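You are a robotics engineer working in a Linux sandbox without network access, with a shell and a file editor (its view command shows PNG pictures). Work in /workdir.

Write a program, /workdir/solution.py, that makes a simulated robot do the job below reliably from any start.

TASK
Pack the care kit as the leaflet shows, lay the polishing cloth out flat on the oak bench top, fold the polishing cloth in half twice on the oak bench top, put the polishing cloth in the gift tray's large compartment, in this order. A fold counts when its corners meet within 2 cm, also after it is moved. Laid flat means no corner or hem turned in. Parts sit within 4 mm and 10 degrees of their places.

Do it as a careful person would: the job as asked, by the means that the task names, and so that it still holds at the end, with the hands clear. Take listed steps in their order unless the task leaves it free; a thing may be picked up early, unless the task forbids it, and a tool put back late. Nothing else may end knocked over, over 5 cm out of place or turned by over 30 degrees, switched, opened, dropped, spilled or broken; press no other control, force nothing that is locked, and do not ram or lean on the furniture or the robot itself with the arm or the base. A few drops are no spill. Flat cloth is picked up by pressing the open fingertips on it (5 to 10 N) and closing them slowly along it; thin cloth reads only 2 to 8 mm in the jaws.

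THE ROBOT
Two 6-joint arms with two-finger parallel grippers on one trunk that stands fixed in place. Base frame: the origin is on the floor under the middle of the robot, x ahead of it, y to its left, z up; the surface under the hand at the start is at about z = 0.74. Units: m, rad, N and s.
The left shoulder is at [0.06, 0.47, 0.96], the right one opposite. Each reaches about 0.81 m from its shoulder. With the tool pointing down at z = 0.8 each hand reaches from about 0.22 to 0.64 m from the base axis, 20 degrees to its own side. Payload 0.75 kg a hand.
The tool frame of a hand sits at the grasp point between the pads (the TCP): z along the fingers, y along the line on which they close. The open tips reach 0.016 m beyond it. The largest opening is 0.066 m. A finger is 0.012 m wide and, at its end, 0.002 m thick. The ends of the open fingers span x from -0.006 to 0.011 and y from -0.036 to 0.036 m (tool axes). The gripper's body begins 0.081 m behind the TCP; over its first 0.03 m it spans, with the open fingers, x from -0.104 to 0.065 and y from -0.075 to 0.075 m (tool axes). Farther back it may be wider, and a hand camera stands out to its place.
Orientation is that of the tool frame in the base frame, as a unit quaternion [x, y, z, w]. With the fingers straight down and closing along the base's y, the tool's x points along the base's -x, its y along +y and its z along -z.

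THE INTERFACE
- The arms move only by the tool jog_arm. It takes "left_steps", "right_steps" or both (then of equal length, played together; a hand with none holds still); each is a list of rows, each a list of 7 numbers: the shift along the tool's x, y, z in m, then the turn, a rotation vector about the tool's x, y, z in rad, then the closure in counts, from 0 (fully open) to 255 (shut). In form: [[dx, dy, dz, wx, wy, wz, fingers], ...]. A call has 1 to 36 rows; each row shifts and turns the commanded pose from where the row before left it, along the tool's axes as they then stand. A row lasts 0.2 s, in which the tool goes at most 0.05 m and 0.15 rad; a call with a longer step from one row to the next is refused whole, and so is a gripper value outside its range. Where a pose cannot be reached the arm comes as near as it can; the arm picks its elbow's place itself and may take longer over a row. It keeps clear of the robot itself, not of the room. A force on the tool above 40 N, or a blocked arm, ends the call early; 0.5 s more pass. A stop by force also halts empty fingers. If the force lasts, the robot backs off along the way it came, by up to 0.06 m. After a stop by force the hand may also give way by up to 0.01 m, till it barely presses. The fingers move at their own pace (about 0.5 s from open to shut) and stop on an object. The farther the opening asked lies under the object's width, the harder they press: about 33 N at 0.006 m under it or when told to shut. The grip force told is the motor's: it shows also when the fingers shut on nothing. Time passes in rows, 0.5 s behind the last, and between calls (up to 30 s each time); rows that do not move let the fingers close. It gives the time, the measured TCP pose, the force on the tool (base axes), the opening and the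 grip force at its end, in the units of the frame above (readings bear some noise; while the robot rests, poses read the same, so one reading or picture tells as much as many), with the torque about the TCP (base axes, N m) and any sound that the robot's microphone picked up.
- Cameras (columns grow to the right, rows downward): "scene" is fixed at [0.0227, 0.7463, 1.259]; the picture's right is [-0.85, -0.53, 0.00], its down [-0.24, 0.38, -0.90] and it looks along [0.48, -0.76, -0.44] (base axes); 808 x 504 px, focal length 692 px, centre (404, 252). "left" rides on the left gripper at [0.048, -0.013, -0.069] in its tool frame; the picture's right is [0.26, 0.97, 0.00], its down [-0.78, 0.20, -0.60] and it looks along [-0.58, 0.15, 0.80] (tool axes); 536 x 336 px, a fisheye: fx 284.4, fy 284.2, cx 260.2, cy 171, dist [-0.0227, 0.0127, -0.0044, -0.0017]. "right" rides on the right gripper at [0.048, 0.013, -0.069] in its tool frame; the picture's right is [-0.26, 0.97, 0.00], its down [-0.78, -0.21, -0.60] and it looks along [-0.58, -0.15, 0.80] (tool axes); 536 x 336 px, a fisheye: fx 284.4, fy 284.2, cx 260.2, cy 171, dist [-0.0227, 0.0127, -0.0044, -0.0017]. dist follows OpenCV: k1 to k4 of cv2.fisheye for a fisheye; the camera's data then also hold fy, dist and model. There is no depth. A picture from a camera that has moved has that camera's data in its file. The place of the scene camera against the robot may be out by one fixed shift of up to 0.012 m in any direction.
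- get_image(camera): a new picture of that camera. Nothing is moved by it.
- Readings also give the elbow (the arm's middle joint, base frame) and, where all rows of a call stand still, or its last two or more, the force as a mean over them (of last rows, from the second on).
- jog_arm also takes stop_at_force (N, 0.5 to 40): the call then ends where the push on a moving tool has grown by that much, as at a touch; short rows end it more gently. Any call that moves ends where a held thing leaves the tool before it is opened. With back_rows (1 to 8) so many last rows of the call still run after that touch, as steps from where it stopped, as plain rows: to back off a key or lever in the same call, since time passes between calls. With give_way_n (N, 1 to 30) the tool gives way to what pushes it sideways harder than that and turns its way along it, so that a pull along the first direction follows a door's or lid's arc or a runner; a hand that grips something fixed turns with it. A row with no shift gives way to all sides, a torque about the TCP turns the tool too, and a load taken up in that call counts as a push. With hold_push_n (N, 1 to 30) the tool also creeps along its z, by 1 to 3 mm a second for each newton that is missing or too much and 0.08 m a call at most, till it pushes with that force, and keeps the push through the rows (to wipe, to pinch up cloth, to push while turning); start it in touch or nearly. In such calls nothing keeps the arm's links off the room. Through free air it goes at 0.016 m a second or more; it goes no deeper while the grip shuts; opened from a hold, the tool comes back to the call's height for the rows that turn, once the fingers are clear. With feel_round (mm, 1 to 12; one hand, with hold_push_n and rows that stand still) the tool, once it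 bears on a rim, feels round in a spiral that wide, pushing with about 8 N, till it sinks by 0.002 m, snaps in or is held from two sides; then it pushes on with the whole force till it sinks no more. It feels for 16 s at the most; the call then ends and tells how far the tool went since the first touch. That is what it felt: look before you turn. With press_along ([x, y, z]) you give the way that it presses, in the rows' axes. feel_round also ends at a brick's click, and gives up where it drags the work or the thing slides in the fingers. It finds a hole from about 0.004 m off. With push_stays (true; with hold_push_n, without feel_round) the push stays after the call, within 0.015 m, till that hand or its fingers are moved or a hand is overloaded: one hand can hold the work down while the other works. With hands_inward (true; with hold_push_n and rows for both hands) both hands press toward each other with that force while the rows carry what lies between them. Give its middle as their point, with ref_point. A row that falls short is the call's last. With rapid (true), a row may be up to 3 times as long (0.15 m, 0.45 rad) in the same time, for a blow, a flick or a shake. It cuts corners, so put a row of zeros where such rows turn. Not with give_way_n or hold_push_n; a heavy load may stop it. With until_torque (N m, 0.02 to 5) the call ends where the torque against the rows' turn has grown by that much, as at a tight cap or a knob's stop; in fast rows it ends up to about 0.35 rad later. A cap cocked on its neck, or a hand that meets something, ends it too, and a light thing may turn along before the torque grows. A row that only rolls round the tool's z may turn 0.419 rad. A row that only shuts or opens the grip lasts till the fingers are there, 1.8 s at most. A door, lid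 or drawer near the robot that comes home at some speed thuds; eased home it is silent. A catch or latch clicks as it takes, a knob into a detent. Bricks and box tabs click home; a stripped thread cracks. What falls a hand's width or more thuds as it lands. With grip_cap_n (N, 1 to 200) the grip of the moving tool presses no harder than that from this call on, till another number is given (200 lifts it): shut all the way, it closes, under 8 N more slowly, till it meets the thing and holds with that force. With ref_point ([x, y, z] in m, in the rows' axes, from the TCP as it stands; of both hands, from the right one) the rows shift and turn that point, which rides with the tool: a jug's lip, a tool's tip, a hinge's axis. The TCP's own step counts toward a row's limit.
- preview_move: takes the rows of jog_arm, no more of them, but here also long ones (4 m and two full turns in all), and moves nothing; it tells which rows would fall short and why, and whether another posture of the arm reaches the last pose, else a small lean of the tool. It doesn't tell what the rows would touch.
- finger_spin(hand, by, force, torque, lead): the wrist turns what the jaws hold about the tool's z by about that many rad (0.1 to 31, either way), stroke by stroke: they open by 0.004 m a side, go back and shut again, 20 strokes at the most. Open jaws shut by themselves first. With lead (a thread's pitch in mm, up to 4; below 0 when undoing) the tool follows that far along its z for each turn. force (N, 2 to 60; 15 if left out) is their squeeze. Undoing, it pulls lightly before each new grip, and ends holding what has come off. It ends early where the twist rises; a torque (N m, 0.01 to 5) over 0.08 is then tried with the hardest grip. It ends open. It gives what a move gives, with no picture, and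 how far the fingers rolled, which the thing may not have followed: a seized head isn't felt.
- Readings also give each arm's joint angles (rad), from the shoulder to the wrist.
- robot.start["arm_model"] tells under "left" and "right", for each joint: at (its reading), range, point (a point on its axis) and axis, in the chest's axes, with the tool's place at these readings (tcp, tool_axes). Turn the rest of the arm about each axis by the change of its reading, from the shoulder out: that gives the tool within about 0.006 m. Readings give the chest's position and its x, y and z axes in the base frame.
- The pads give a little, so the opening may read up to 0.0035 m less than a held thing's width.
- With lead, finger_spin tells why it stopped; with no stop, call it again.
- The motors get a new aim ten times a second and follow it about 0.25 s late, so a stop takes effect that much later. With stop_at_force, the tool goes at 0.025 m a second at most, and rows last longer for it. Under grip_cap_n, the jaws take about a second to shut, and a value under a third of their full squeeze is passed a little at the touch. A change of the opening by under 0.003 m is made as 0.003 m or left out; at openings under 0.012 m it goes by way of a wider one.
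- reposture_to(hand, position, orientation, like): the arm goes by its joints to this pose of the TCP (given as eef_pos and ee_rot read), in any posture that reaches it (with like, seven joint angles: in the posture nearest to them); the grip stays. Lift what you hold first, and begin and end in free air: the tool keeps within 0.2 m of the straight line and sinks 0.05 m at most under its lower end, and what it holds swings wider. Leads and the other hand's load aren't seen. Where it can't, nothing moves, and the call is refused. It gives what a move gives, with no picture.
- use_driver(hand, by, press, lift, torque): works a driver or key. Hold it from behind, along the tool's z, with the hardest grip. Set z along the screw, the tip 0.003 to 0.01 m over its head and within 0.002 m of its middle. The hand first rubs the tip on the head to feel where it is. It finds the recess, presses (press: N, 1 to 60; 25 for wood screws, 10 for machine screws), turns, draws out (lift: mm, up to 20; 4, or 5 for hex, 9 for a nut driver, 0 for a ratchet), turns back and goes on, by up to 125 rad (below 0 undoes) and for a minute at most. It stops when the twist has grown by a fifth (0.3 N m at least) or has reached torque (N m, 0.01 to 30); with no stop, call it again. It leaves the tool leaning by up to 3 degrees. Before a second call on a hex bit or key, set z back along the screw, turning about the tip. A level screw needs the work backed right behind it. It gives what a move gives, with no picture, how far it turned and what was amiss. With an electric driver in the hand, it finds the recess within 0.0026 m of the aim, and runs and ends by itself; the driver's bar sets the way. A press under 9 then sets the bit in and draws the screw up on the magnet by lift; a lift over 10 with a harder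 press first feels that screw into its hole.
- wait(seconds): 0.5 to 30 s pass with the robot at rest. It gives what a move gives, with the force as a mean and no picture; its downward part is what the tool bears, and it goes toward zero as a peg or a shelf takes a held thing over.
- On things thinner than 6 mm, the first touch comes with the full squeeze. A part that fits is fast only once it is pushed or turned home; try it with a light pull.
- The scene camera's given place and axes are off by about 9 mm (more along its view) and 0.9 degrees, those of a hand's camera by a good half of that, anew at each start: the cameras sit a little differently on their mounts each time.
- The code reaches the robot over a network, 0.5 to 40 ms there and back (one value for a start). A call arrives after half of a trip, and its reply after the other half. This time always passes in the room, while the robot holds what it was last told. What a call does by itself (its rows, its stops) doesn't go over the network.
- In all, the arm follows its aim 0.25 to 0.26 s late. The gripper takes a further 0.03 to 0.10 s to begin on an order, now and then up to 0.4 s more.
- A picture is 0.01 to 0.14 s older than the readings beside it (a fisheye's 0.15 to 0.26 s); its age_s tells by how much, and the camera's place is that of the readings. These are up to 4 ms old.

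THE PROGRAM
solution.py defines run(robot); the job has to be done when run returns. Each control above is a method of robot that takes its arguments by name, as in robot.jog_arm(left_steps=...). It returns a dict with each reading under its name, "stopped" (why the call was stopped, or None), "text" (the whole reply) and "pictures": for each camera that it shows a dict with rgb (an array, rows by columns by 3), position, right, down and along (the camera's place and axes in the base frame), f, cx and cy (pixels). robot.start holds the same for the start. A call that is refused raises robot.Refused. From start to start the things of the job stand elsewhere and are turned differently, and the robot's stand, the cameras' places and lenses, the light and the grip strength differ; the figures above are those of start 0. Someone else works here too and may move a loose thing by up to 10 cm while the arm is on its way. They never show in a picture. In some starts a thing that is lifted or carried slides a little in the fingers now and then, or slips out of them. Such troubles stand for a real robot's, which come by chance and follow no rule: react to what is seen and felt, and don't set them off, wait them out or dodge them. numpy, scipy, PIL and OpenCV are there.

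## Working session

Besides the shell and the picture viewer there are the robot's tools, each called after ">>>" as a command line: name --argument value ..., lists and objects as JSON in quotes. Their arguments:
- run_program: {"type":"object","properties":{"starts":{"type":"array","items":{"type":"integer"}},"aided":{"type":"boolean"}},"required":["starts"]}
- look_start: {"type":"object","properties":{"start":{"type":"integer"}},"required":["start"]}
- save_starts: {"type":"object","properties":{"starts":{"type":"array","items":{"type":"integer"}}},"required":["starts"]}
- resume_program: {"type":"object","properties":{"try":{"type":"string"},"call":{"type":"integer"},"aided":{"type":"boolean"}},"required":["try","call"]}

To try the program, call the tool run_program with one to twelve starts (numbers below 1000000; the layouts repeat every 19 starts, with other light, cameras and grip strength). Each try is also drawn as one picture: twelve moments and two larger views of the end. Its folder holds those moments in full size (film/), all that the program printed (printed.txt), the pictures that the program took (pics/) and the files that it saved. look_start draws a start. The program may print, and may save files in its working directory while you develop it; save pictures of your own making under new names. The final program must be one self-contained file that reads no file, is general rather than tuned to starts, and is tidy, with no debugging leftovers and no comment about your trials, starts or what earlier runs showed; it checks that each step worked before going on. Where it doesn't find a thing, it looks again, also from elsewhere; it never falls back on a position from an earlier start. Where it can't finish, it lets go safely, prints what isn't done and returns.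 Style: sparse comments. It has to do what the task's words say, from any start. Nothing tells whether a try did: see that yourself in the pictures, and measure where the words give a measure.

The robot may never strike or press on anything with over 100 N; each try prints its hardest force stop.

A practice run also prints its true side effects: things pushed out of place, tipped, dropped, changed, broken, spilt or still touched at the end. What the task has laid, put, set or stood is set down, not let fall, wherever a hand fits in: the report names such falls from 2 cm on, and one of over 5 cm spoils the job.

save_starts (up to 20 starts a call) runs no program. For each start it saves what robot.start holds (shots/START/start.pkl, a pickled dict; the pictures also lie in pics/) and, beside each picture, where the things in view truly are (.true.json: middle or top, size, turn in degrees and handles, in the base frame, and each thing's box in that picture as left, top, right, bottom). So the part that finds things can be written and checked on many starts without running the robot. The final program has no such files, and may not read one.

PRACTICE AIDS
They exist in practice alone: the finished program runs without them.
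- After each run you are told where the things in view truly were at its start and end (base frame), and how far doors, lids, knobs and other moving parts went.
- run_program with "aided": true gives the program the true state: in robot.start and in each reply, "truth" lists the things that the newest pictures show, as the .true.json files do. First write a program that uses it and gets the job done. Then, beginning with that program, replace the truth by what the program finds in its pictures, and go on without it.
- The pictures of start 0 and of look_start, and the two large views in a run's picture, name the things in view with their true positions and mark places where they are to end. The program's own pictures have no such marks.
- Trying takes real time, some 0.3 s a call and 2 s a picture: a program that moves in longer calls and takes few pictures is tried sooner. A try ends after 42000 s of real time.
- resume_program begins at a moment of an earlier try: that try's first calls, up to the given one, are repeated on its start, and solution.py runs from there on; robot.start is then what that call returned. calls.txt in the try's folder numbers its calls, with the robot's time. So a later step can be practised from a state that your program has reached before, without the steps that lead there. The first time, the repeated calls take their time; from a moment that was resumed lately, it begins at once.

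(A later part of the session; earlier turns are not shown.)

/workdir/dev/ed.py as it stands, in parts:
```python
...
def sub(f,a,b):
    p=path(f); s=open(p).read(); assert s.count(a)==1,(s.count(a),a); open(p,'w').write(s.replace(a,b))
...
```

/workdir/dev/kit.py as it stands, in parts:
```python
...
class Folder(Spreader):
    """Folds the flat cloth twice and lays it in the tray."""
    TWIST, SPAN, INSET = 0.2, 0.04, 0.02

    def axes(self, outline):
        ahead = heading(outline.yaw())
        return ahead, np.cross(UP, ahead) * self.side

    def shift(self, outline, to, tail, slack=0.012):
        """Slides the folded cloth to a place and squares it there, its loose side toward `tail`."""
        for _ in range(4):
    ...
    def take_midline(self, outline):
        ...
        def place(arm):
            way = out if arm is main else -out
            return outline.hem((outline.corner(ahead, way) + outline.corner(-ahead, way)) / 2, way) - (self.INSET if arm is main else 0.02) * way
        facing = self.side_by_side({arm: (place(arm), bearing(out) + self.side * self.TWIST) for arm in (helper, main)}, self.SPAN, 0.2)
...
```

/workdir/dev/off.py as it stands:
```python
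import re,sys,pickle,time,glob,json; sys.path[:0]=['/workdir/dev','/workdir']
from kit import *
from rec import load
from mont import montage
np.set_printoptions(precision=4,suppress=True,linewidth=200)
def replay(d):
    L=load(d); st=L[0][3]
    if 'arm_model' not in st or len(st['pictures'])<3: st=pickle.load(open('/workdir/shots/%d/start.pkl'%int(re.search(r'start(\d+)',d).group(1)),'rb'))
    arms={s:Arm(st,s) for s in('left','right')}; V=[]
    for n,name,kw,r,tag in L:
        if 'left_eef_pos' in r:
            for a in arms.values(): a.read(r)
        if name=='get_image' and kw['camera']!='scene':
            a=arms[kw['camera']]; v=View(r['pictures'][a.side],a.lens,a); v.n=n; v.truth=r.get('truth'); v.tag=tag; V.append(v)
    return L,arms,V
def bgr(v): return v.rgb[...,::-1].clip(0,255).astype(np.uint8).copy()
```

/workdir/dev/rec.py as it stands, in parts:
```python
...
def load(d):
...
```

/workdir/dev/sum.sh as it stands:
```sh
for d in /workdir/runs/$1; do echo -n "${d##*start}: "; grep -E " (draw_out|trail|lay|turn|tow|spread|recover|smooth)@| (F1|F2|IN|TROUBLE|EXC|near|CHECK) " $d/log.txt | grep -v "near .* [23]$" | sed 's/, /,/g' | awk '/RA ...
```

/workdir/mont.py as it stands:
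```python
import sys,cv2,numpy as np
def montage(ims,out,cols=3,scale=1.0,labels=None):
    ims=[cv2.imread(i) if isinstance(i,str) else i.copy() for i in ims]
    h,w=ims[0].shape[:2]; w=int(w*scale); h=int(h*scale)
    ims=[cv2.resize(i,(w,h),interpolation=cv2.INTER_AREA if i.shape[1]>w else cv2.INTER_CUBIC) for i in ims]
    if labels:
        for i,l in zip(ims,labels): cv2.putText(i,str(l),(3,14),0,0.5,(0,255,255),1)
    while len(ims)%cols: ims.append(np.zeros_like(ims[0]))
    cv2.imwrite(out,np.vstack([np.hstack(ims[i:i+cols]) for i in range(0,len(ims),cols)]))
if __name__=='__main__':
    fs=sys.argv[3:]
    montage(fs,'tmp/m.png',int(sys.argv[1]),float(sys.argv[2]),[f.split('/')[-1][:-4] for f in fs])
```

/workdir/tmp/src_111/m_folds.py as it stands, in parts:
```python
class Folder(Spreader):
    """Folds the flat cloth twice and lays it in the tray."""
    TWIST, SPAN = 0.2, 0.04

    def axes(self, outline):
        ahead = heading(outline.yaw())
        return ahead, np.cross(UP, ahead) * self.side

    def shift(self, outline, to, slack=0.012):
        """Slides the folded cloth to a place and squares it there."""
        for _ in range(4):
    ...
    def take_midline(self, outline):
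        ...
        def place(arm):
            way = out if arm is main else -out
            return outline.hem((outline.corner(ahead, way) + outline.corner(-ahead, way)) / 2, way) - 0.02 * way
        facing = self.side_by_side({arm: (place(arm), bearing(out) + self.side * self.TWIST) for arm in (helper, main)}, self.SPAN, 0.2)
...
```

```bash
cd /workdir/dev; sh sum.sh '113_*'; cat s9.py; cat s8.py
```

```text
1: draw_out36 u36 w00 lay00 smooth00 w00 FLAT.00(146,t274) {173  F1 [[-3,-3,-7],[-7,4,-5]]} u52 {214  F2 [[2,4,2],[-11,5,4],[-6,3,7]] 13 13} u25 {243  IN [[6,1,2],[-1,13,4],[1,4,6]] 14 14} {253  IN [[7,1,2],[-1,13,4],[1,4,6]] 14 15} 
11: draw_out35 u36 u36 u36 u36 w99 lay99 w00 FLAT.00(152,t291) {177  F1 [[1,-4,-9],[-7,2,-1]]} u51 {218  F2 [[0,5,2],[1,6,9],[-3,5,15]] 6 16} u26 {247  IN [[6,0,2],[5,-1,6],[3,7,13]] 8 15} {257  IN [[6,0,2],[4,0,8],[2,8,10]] 9 13} 
15: draw_out37 u37 u38 u38 u39 w00 lay00 smooth99 w00 FLAT.00(171,t321) {196  F1 [[-2,-3,-8],[-9,1,-1]]} u51 {237  F2 [[16,13,2],[2,6,3],[11,10,9]] 21 21} {237  CHECK [141,142] 0.24} trail27 recover27 trail54 !spread {281  EXC SystemError('time') [('run',57),('finish',2389),('spread',2149),('} 
16: draw_out32 u32 u32 w99 lay99 w00 FLAT.00(140,t277) {165  F1 [[5,1,-11],[-4,1,1]]} u51 {206  F2 [[5,13,2],[3,11,2],[-4,4,7]] 14 14} {206  CHECK [132,154] 0.23} u26 !lay recover23 !spread {264  EXC SystemError('time') [('run',57),('finish',2389),('spread',2149),('} 
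17: draw_out36 u39 w98 lay98 smooth99 smooth98 w00 w99 FLAT.99(151,t294) {178  F1 [[-4,-6,-5],[-6,9,0]]} u52 {219  F2 [[2,6,1],[3,-4,4],[-4,-7,6]] 14 15} u28 {248  IN [[8,1,0],[-3,0,4],[-9,10,5]] 19 20} {258  IN [[8,0,0],[-3,-1,4],[-9,8,7]] 19 20} 
18: draw_out37 u38 u38 u38 w99 lay99 w00 FLAT.00(144,t268) {171  F1 [[4,-1,-4],[-4,3,-1]]} u51 {214  F2 [[1,8,2],[-4,5,2],[-4,5,3]] 8 8} u26 {243  IN [[5,3,2],[7,1,3],[2,10,4]] 10 11} {253  IN [[5,4,2],[7,2,3],[1,11,4]] 11 12} 
2: draw_out35 u37 u37 w97 lay97 smooth00 smooth00 w99 FLAT.99(148,t279) {175  F1 [[-3,-4,-8],[8,32,-4]]} {175  CHECK [143,278] 0.47} u51 w98 lay98 smooth99 smooth00 w98 FLAT.98(261,t499) {288  F1 [[2,-1,-7],[-1,11,3]]} {288  CHECK [138,277] 0.44} !spread {288  EXC SystemError('time') [('run',57),('finish',2389),('spread',2149),('} 
5: draw_out35 u35 u35 w00 lay00 w99 smooth00 u00 FLAT.00(156,t308) {183  F1 [[3,3,-4],[2,1,-4]]} u51 {224  F2 [[-5,-3,1],[3,-9,21],[-10,-13,25]] 16 30} u26 {253  IN [[-10,-13,0],[-4,8,1],[-17,4,13]] 22 23} {263  IN [[-10,-13,0],[-4,8,1],[-18,4,7]] 22 22} 
6: draw_out34 u36 u37 u37 u37 !lay recover55 w98 lay98 smooth99 smooth99 w99 FLAT.99(202,t391) {229  F1 [[9,-6,-2],[2,4,-2]]} u52 {270  F2 [[-9,8,1],[-14,-6,14],[0,-4,14]] 15 21} u27 {299  IN [[5,11,1],[-11,18,11],[-3,4,12]] 21 24} {311  IN [[3,8,2],[-4,4,7],[-13,16,8]] 21 22} 
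7: draw_out36 u41 u40 u39 w98 lay98 smooth00 w00 FLAT.00(162,t314) recover95 smooth98 smooth98 u95 smooth00 smooth00 smooth00 u97 FLAT.97(256,t500) recover93 !spread {278  EXC SystemError('time') [('run',57),('finish',2389),('spread',2149),('} 
8: draw_out35 u37 u37 u37 w98 lay98 smooth99 w99 FLAT.99(175,t334) {200  F1 [[0,-1,-2],[3,8,-7]]} u50 {241  F2 [[-6,-5,0],[-1,7,2],[-15,0,4]] 16 16} u27 {270  IN [[-9,10,0],[-10,23,2],[8,2,2]] 28 28} {280  IN [[-14,18,0],[-10,9,0],[7,2,2]] 26 26} 
9: draw_out30 trail52 u51 u50 u50 u50 u49 w98 lay98 smooth00 smooth00 w00 FLAT.00(206,t386) {233  F1 [[7,-11,0],[14,-4,1]]} u50 {274  F2 [[1,13,1],[-8,-1,7],[-17,-7,8]] 27 28} u27 {305  IN [[12,5,1],[-24,22,4],[-5,10,9]] 40 40} {315  IN [[12,4,0],[-24,22,3],[-5,10,7]] 40 40} recover27 recover27 recover27 recover27 recover27 recover27 recover27 recover27 
from off import *
import tracer
from tracer import mm
def last(d):
    c=tracer.U(open(max(glob.glob(d+'/state*.pkl'),key=lambda p:int(re.search(r'state(\d+)',p).group(1))),'rb')).load(); f=c[0]['f']; return getattr(f,'folder',f),c[1]
def corners(r,off):
    t=[t for t in r.get('truth') or [] if t['name']=='polishing cloth']; return (np.array(t[0]['own_corners'])+off-[0,0,.74])*1000 if t else None
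if __name__=='__main__':
  print('per hand: miss at touch (own frame), drift in gather | asym at 2cm, 9cm (x, z), hanging, final')
  for d in sorted(sum((glob.glob('/workdir/runs/%s_*'%r) for r in sys.argv[1:]),[])):
    lines=open(d+'/log.txt').read().split('\n'); g=lambda p:[l for l in lines if p in l and 'RAISED' not in l]
    if not g('first_fold@'): continue
    f,off=last(d); i=lines.index(g('take_midline@')[0]); n1=int(lines[i].split()[0]); n0=int(re.search(r'see@(\d+)',[l for l in lines[:i] if 'see@' in l][-1]).group(1))
    L,arms,V=replay(d)
    for x in f.rig.arms: arms[x.side].errors=x.errors
    vs=[v for v in V if n0<v.n<n1]; [v.update() for v in vs]; o=Outline(vs[:-2]); ahead,out=f.axes(o); [o.refresh(v) for v in vs[-2:]]; T={}; C={}
    for k,name,kw,rep,tag in L:
        if n1-7<=k<=n1+6 and 'left_eef_pos' in rep:
            for x in f.rig.arms: x.read(rep)
            T[k-n1]=[x.tips()*1000 for x in f.rig.arms]; C[k-n1]=corners(rep,off)
    a=C[-5]; q=np.argsort(a[:,0]); n=sorted(q[:2],key=lambda i:-a[i,1]); fa=sorted(q[2:],key=lambda i:-a[i,1]); row=[]
    for j,way in enumerate((-out,out)):
        mid=500*(o.corner(ahead,way)+o.corner(-ahead,way)); A=lambda k:(C[k][fa[j]]+C[k][n[j]]-2*T[k][j])@ahead; Z=lambda k:C[k][n[j],2]-C[k][fa[j],2]
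        row.append([(T[-4][j]-mid)@ahead,(T[-1][j]-T[-4][j])@ahead,(1000*o.hem(mid/1000,way)-T[-4][j])@way,A(0),A(1),Z(1),Z(2),C[6][n[j],1]-C[6][fa[j],1]])
    print(d.split('/')[-1].replace('start','').ljust(8),*[' '.join('%3.0f'%v for v in x)+' |' for x in row])
"""top pair minus bottom pair (u=toward free side, v=toward free end) by stage of stow"""
import re,glob,sys,numpy as np
def C(l): return np.array(eval(re.search(r'\[\[\S*\]\]',l).group(0)),float)
f=lambda v:str(np.round(v).astype(int).tolist()).replace(' ','').ljust(9)
X=[]
for run in sys.argv[1:]:
  for d in sorted(glob.glob('/workdir/runs/%s_*'%run)):
    L=open(d+'/log.txt').read().split('\n'); g=lambda p:[l for l in L if p in l and 'RAISED' not in l]
    if not g('stow@'): continue
    i=L.index(g('take_end@')[-1]); s=C([l for l in L[:i] if 'take_fold@' in l][-1]); o=np.argsort(s[:,0]); r=[]
    for l,M in ((g('release')[-1],0),(g('second_fold@')[-1],0),(g('turn@')[-1],1),(g('take_fold@')[-1],1),(g('stow@')[-1],1)):
        c=C(l); e=c[o[:2]].mean(0)-c[o[2:]].mean(0); r.append([-e[0],-e[1]] if M else [-e[1],e[0]])
    if np.abs(r).max()<40: X.append(r); print(d.split('/')[-1].replace('start','').ljust(7),*map(f,r))
X=np.array(X); print('mean   ',*map(f,X.mean(0))); print('sd     ',*map(f,X.std(0))); D=np.diff(X,axis=1); print('dmean            ',*map(f,D.mean(0))); print('dsd              ',*map(f,D.std(0)))
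```

```bash
cd /workdir/dev; cat ev.py; cat tracer.py; cat ed.py; cat mk.py; cat x_r.py; df -h /workdir | tail -1
```

```text
"""ev.py cols scale RUN starts(a,b) 'pattern:offs[:which]' ... : pictures relative to the last picture before a log line"""
from off import *
import re
ims=[];lab=[]
for k in sys.argv[4].split(','):
    d='/workdir/runs/%s_start%s'%(sys.argv[3],k); P=[(n,r['pictures']) for n,name,kw,r,tag in load(d) if name=='get_image']
    for spec in sys.argv[5:]:
        pat,offs,*w=spec.split(':'); N=[int(l.split()[0]) for l in open(d+'/log.txt') if re.search(pat,l)]
        if not N: continue
        i=max(i for i,(n,_) in enumerate(P) if n<=N[int(w[0]) if w else -1])
        for o in map(int,offs.split(',')):
            n,ps=P[min(i+o,len(P)-1)]
            for c,p in ps.items():
                im=p['rgb'][...,::-1]; im=cv2.resize(im[60:250,430:733],(536,336)) if c=='scene' else im
                ims.append((255*(im/255)**.75).astype(np.uint8)); lab.append('%s:%d'%(k,n))
montage(ims,'/workdir/tmp/m.png',int(sys.argv[1]),float(sys.argv[2]),lab)
"""dev harness: traces kit methods into log.txt, saves states for resuming"""
import sys,os,re,time,pickle,functools,traceback,io; sys.path[:0]=['/workdir/dev']
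import kit
from kit import *
from rec import Rec
np.set_printoptions(precision=4,suppress=True,linewidth=200)
class G: rec=None; depth=0; T={}; off=np.zeros(3); f=None; ctx={}; base=0
def mm(v): return np.round(np.asarray(v)*1000).astype(int).tolist()
def log(*a): print('%4d %4d'%(G.rec.n,G.rec.clock),' '*G.depth,*a,file=G.f,flush=True)
def truth(n):
    for t in G.rec.truth or []: G.T[t['name']]=t
    return G.T.get(n)
def cloth():
    c=truth('polishing cloth')
    return '' if not c else '%s %.2f'%(str(mm(np.array(c['own_corners'])+G.off-[0,0,.74])).replace(' ',''),c['lies_open'])
def start_no(): return int(re.search(r'start(\d+)',os.getcwd()).group(1))
class P(pickle.Pickler):
    def persistent_id(s,o):
        if isinstance(o,Rec): return 'rec'
        if isinstance(o,View): return 'view'
kit.Lens.__getstate__=lambda s:{k:v for k,v in s.__dict__.items() if k!='grid'}
def _set(s,d): s.__dict__.update(d); s.grid=s.rays(np.dstack(np.meshgrid(np.arange(s.shape[1]),np.arange(s.shape[0]))))
kit.Lens.__setstate__=_set
class U(pickle.Unpickler):
    def persistent_load(s,k): return G.rec if k=='rec' else None
def save():
    with open('state%d.pkl'%G.rec.n,'wb') as f: P(f).dump((G.ctx,G.off,G.T))
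def restore(d,n):
    G.ctx,G.off,G.T=U(open('/workdir/runs/%s/state%d.pkl'%(d,n),'rb')).load(); G.rec.n=n; return G.ctx
def begin(robot):
    G.rec=Rec(robot); G.f=open('log.txt','w'); return G.rec
def brief(r):
    if isinstance(r,Outline): return 'share %.2f'%r.share+(' c%s short %d '%(mm(r.centre[:2]),r.shortfall()[0]*1000) if r.share>.04 else '')
    if isinstance(r,Basket): return '%s %.0f'%(mm(r.place[:2]),math.degrees(r.yaw))
    if isinstance(r,np.ndarray): return str(mm(r)) if r.size<4 else ''
    if isinstance(r,Arm): return r.side
    if isinstance(r,(bool,np.bool_,str)): return str(r)
    if isinstance(r,float): return '%.3f'%r
    if hasattr(r,'brief'): return r.brief()
    return ''
def trace(cls,names,saving=(),state=cloth):
    for n in names.split():
        def w(fn,n=n):
            @functools.wraps(fn)
            def g(s,*a,**k):
                if n in saving: save()
                n0=G.rec.n; G.depth+=1; tag=G.rec.tag; G.rec.tag=n
                try: r=fn(s,*a,**k)
                except Exception as e:
                    G.depth-=1; G.rec.tag=tag; log('%s@%d'%(n,n0),'RAISED',repr(e)[:110]); raise
                G.depth-=1; G.rec.tag=tag; log('%s@%d'%(n,n0),brief(a[0]) if a and isinstance(a[0],(Arm,str)) else '',brief(r),'w%.1f/%.1f'%tuple(x.width*1000 for x in s.rig.arms),state()); return r
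            return g
        setattr(cls,n,w(getattr(cls,n)))
_follow=Rig.follow
def follow(s,tracks,*a,**k):
    for arm,t in tracks.items():
        t=[arm.goal]+list(t)
        if len(t)==2: t=list(np.linspace(t[0],t[1],6))
        t=t[::max(1,len(t)//12)]+t[-1:]
        pts=np.vstack([p+np.vstack([finger_points(round(arm.width,3)),HAND_BODY])@R.T for p,R in map(arm.pose,t)])
        for n,so in s.room.items():
            if n not in('bench','unseen') and so and n not in G.ctx.get('quiet',()):
                g=min(x.gaps(pts).min() for x in so)
                if g<.003: log('  near',arm.side,n,round(g*1000))
    T={a:[a.goal]+list(tracks.get(a,[a.goal]*len(next(iter(tracks.values()))))) for a in s.arms}
    g=min(s.apart(s.left,a,b) for a,b in list(zip(T[s.left],T[s.right]))[::3])
    if g<0: log('  arms apart',round(g*1000))
    try: return _follow(s,tracks,*a,**k)
    except Stopped as e: log('  stopped',str(e)[:100]); raise
Rig.follow=follow
def guarded(fn):
    def run(robot):
        try: fn(robot)
        except Exception as ex:
            log('EXC',repr(ex),[(f.name,f.lineno) for f in traceback.extract_tb(ex.__traceback__) if f.name!='g'][1:])
    return run
def cached(rig):
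    """calibration and bench of starts 0-18 from the stored survey"""
    E,pl,T=pickle.load(open('/workdir/tmp/cal%d.pkl'%start_no(),'rb')); bench,basket=pickle.load(open('/workdir/tmp/bench%d.pkl'%start_no(),'rb'))
    for a in rig.arms: a.errors=E[a.side]
    tray=Tray(pl); G.off=at(pl[:2]-T['gift tray']['centre'][:2],0); G.T=T
    rig.room.update(bench.solids,tray=tray.solids(),basket=basket.solids())
    return tray,bench,basket
def resume(robot,d,n,call=None):
    begin(robot); c=restore(d,n); rig=c['f'].rig
    if call:
        G.rec.n=call
        for a in rig.arms: a.read(robot.start); a.rest(); a.opening=0 if a.width<.02 else a.width
    return c
def pic(*cs):
    for c in cs or ['scene']: G.rec.get_image(camera=c)
    log('pic',*[mm(a.tips()-[0,0,.74]) for a in G.ctx['f'].rig.arms],cloth())
def stepwise(rig,*cs):
    mv=rig.move
    def move(paths,*a,**k):
        for i in range(len(next(iter(paths.values())))):
            mv({x:p[i:i+1] for x,p in paths.items()},*a,**k); pic(*cs)
    rig.move=move
"""ed.sub(file,old,new); ed.fn(file,name,new_source) replaces a def (method or function)"""
import re,glob
def path(f): return glob.glob('/workdir/src/%s_*.py'%f)[0] if len(f)==1 else f
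def sub(f,a,b):
    p=path(f); s=open(p).read(); assert s.count(a)==1,(s.count(a),a); open(p,'w').write(s.replace(a,b))
def fn(f,name,new):
    p=path(f); L=open(p).read().split('\n')
    I=[i for i,l in enumerate(L) if re.match(r'\s*(def|class) %s\b'%name,l)]; assert len(I)==1,(name,I); i=I[0]
    ind=len(L[i])-len(L[i].lstrip()); j=i+1
    while j<len(L) and (not L[j].strip() or len(L[j])-len(L[j].lstrip())>ind): j+=1
    while not L[j-1].strip(): j-=1
    while L[i-1].strip().startswith('@'): i-=1
    new=new.strip('\n').split('\n') if new.strip() else []
    if not new:
        while not L[i-1].strip(): i-=1
    open(p,'w').write('\n'.join(L[:i]+new+L[j:]))
"""mk.py file : solution.py = head of x_cloth.py + file"""
import sys
open('/workdir/solution.py','w').write(open('/workdir/dev/x_cloth.py').read().split('#MAIN')[0]+open(sys.argv[1]).read())

Folder.INSET=.013; LIMIT=520
@guarded
def run(robot):
    setup(robot).finish()
/dev/vda        252G   11G   71G  13% /
```

```bash
cd /workdir/dev; python3 - <<EOF
from off import *
L=load('/workdir/runs/113_start5')
for n,name,kw,r,tag in L[::-1]:
    t=[t for t in r.get('truth') or [] if t['name']=='polishing cloth']
    if t: print(t[0]); break
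EOF
ls /workdir/runs/113_start5 | head -30; cat /workdir/runs/113_start5/printed.txt | head; cat off.py
```

```text
{'name': 'polishing cloth', 'centre': [0.394, 0.096, 0.751], 'corners': [[0.32, 0.159, 0.746], [0.33, 0.015, 0.746], [0.454, 0.021, 0.749], [0.447, 0.157, 0.768]], 'top_z': 0.784, 'own_corners': [[0.34, 0.028, 0.746], [0.322, 0.032, 0.753], [0.33, 0.015, 0.746], [0.336, 0.036, 0.747]], 'lies_open': 0.27}
calls.txt
film
film.png
log.pkl
log.txt
pics
printed.txt
solution.py
state101.pkl
state113.pkl
state126.pkl
state137.pkl
state150.pkl
state174.pkl
state188.pkl
state217.pkl
state233.pkl
state247.pkl
state257.pkl
state36.pkl
state4.pkl
state54.pkl
state65.pkl
state76.pkl
import re,sys,pickle,time,glob,json; sys.path[:0]=['/workdir/dev','/workdir']
from kit import *
from rec import load
from mont import montage
np.set_printoptions(precision=4,suppress=True,linewidth=200)
def replay(d):
    L=load(d); st=L[0][3]
    if 'arm_model' not in st or len(st['pictures'])<3: st=pickle.load(open('/workdir/shots/%d/start.pkl'%int(re.search(r'start(\d+)',d).group(1)),'rb'))
    arms={s:Arm(st,s) for s in('left','right')}; V=[]
    for n,name,kw,r,tag in L:
        if 'left_eef_pos' in r:
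            for a in arms.values(): a.read(r)
        if name=='get_image' and kw['camera']!='scene':
            a=arms[kw['camera']]; v=View(r['pictures'][a.side],a.lens,a); v.n=n; v.truth=r.get('truth'); v.tag=tag; V.append(v)
    return L,arms,V
def bgr(v): return v.rgb[...,::-1].clip(0,255).astype(np.uint8).copy()
```

```bash
cd /workdir/dev; python3 ev.py 3 1 113 1,5,6,8,9,17 ' F2 :-2'; grep -n "RAISED" /workdir/runs/113_start7/log.txt | head
```

```text
34: 175  350    take_midline@162 RAISED Trouble('the cloth cannot be pinched')
35: 175  350   first_fold@162 RAISED Trouble('the cloth cannot be pinched')
51: 269  533    take_midline@256 RAISED Trouble('the cloth cannot be pinched')
52: 269  533   first_fold@256 RAISED Trouble('the cloth cannot be pinched')
55: 278  551   spread@278 RAISED SystemError('time')
56: 278  551  finish@0 RAISED SystemError('time')
```

View /workdir/tmp/m.png

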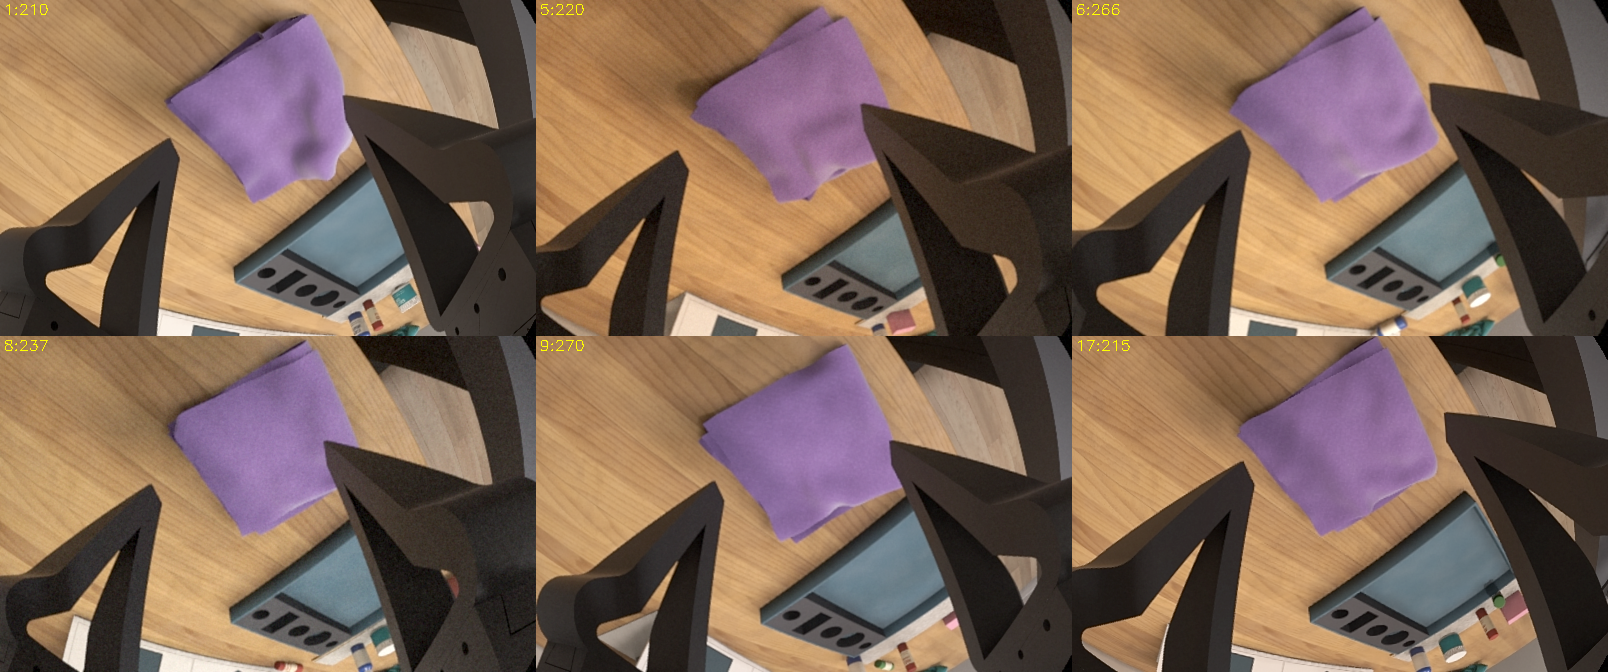

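```bash
cd /workdir/dev; python3 - <<EOF
from ed import *
sub('m','TWIST, SPAN, INSET = 0.2, 0.04, 0.02','TWIST, SPAN = 0.2, 0.04')
sub('m','(self.INSET if arm is main else 0.02) * way','0.02 * way')
EOF
python3 s8.py 111 112 113; sed -n 18,60p ../runs/113_start8/log.txt | cut -c1-170
```

```text
111_0   [-9,-4]   [-12,4]   [-9,-1]   [-10,-1]  [-8,-4]  
111_10  [-4,0]    [0,6]     [0,6]     [-2,4]    [-1,-3]  
111_11  [5,-8]    [4,3]     [-1,2]    [-3,0]    [0,4]    
111_12  [-14,-2]  [-11,1]   [-10,-2]  [-10,-3]  [-9,-6]  
111_13  [-8,-4]   [-6,-1]   [-4,-3]   [-5,-4]   [-4,-4]  
111_14  [-4,-3]   [-2,-2]   [0,-2]    [0,-3]    [2,-8]   
111_15  [-13,-4]  [-21,8]   [-24,6]   [-22,5]   [-19,5]  
111_17  [-12,-2]  [-8,0]    [-6,-4]   [-6,-6]   [-10,-4] 
111_3   [-6,-9]   [-3,-8]   [0,-10]   [-2,-13]  [0,-11]  
111_4   [-13,2]   [-9,6]    [-8,3]    [-8,2]    [-12,1]  
111_7   [12,-2]   [14,-2]   [14,0]    [12,-4]   [12,-3]  
112_101 [-1,-2]   [1,3]     [1,2]     [2,-2]    [2,-6]   
112_102 [6,-5]    [6,-2]    [8,-1]    [8,-2]    [10,2]   
  91  194     turn@86   w66.0/65.7 [[420,-112,1],[510,-117,1],[300,-130,1],[340,-220,1]] 0.37
  97  202     see@91  share 0.34 c[425, -135] short 118  w66.0/65.7 [[420,-112,1],[510,-117,1],[300,-130,1],[340,-220,1]] 0.37
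 105  217      pinch left False 0.0 [-30, 15, -6]
 114  227      pinch left False 0.0 [-28, 18, 1]
 123  237      pinch left True 1.9 [-9, 14, 18]
 123  237     take_hem@97 left  w1.9/65.7 [[420,-113,1],[509,-109,1],[326,-131,25],[339,-221,1]] 0.36
 131  252      pinch right True 1.5 [3, -23, 10]
 131  252     take_hem@123 right  w1.9/1.5 [[418,-113,1],[503,-105,1],[332,-38,44],[360,-212,30]] 0.42
 142  277      see@135  share 0.85 c[363, -217] short 29  w30.1/65.7 [[498,-356,1],[478,-99,1],[228,-89,-22],[235,-348,-24]] 0.92
 147  288      tow@142   w30.1/11.8 [[613,-354,1],[595,-94,1],[333,-83,7],[335,-347,2]] 0.98
 147  288     lay@131   w30.1/11.8 [[613,-354,1],[595,-94,1],[333,-83,7],[335,-347,2]] 0.98
 147  288    open_out@64   w30.1/11.8 [[613,-354,1],[595,-94,1],[333,-83,7],[335,-347,2]] 0.98
 153  297    see@147  share 0.92 c[468, -215] short 17  w30.1/65.4 [[613,-354,1],[595,-94,1],[333,-83,7],[335,-347,2]] 0.98
 158  307    smooth@153 right  w30.1/11.5 [[613,-354,1],[596,-93,1],[333,-83,7],[335,-347,2]] 0.99
 164  315    see@158  share 0.93 c[468, -215] short 18  w30.1/66.0 [[613,-354,1],[596,-93,1],[333,-83,7],[335,-347,2]] 0.99
 169  325    tow@164   w30.1/11.8 [[554,-338,1],[544,-82,1],[280,-59,3],[277,-329,2]] 0.99
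 175  334    see@169  share 0.94 c[412, -196] short 17  w30.1/66.0 [[554,-338,1],[544,-82,1],[280,-59,3],[277,-329,2]] 0.99
 175  334   spread@4  share 0.94 c[412, -196] short 17  w30.1/66.0 [[554,-338,1],[544,-82,1],[280,-59,3],[277,-329,2]] 0.99
 186  361    take_midline@175   w1.9/2.2 [[533,-344,1],[528,-79,1],[299,-63,4],[299,-335,2]] 0.87
 187  361    pinched
 191  374    release [291, -72, 13] [532, -74, 13] [[552,-192,1],[283,-182,9],[279,-189,16],[552,-191,3]] 0.48
 193  376   first_fold@175   w24.5/24.8 [[552,-192,1],[284,-182,9],[281,-190,16],[552,-191,3]] 0.51
 200  390   see@193  share 0.49 c[412, -128] short 77  w24.5/65.7 [[552,-192,1],[284,-182,9],[281,-190,16],[552,-191,3]] 0.51
 200  390   F1 [[0, -1, -2], [3, 8, -7]]
 200  390   size [152, 278] 0.49 
 205  400     turn@200   w24.5/65.7 [[613,-231,1],[344,-221,9],[340,-228,16],[613,-229,3]] 0.50
 211  407     see@205  share 0.48 c[471, -170] short 78  w24.5/65.7 [[613,-231,1],[344,-221,9],[340,-228,16],[613,-229,3]] 0.50
 211  407    shift@200  share 0.48 c[471, -170] short 78  w24.5/65.7 [[613,-231,1],[344,-221,9],[340,-228,16],[613,-229,3]] 0.50
 217  421     take_fold@212 left  w2.2/65.7 [[613,-231,1],[346,-226,9],[343,-233,16],[613,-229,3]] 0.50
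 224  438     take_corners@219   w2.2/2.5 [[608,-230,1],[347,-233,13],[347,-240,18],[608,-228,3]] 0.48
 224  438    take_end@211   w2.2/2.5 [[608,-230,1],[347,-233,13],[347,-240,18],[608,-228,3]] 0.48
 232  449    release [412, -110, 19] [395, -195, 13] [[418,-228,2],[408,-224,16],[412,-230,16],[417,-221,3]] 0.26
 234  453   second_fold@200   w17.7/18.0 [[418,-229,1],[403,-229,5],[412,-234,1],[417,-222,3]] 0.27
 241  466   see@234  share 0.25 c[366, -150] short 105  w17.7/66.0 [[418,-229,1],[403,-229,5],[412,-234,1],[417,-222,3]] 0.27
 241  466   F2 [[-6, -5, 0], [-1, 7, 2], [-15, 0, 4]] 16 16
 241  466   size [140, 154] 0.25 
 250  484     turn@245   w17.7/66.0 [[324,-325,1],[319,-311,5],[316,-320,1],[330,-323,3]] 0.27
 256  492     see@250  share 0.26 c[385, -253] short 106  w17.7/66.0 [[324,-325,1],[319,-311,5],[316,-320,1],[330,-323,3]] 0.27
 256  492    shift@245  share 0.26 c[385, -253] short 106  w17.7/66.0 [[324,-325,1],[319,-311,5],[316,-320,1],[330,-323,3]] 0.27
 261  501    take_fold@256 right  w17.7/7.1 [[323,-326,1],[318,-310,5],[315,-320,1],[329,-324,3]] 0.26
 263  507      near right tray 3
 264  508   stow@241   w17.7/30.4 [[348,15,6],[338,38,8],[339,25,6],[356,17,8]] 0.27
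 270  518   see@264  share 0.26 c[397, 99] short 104  w17.7/66.0 [[348,15,6],[338,38,8],[339,25,6],[356,17,8]] 0.27Traceback (most recent call last):
  File "/workdir/dev/s8.py", line 12, in <module>
    c=C(l); e=c[o[:2]].mean(0)-c[o[2:]].mean(0); r.append([-e[0],-e[1]] if M else [-e[1],e[0]])
  File "/workdir/dev/s8.py", line 3, in C
    def C(l): return np.array(eval(re.search(r'\[\[\S*\]\]',l).group(0)),float)
                                   ^^^^^^^^^^^^^^^^^^^^^^^^^^^^^^^^^
AttributeError: 'NoneType' object has no attribute 'group'
```

```bash
cd /workdir/dev; python3 ev.py 4 .75 111 15,7,12,10 'release \[:-4,-3,-1,0:-1'
```

```text
(no output)
```

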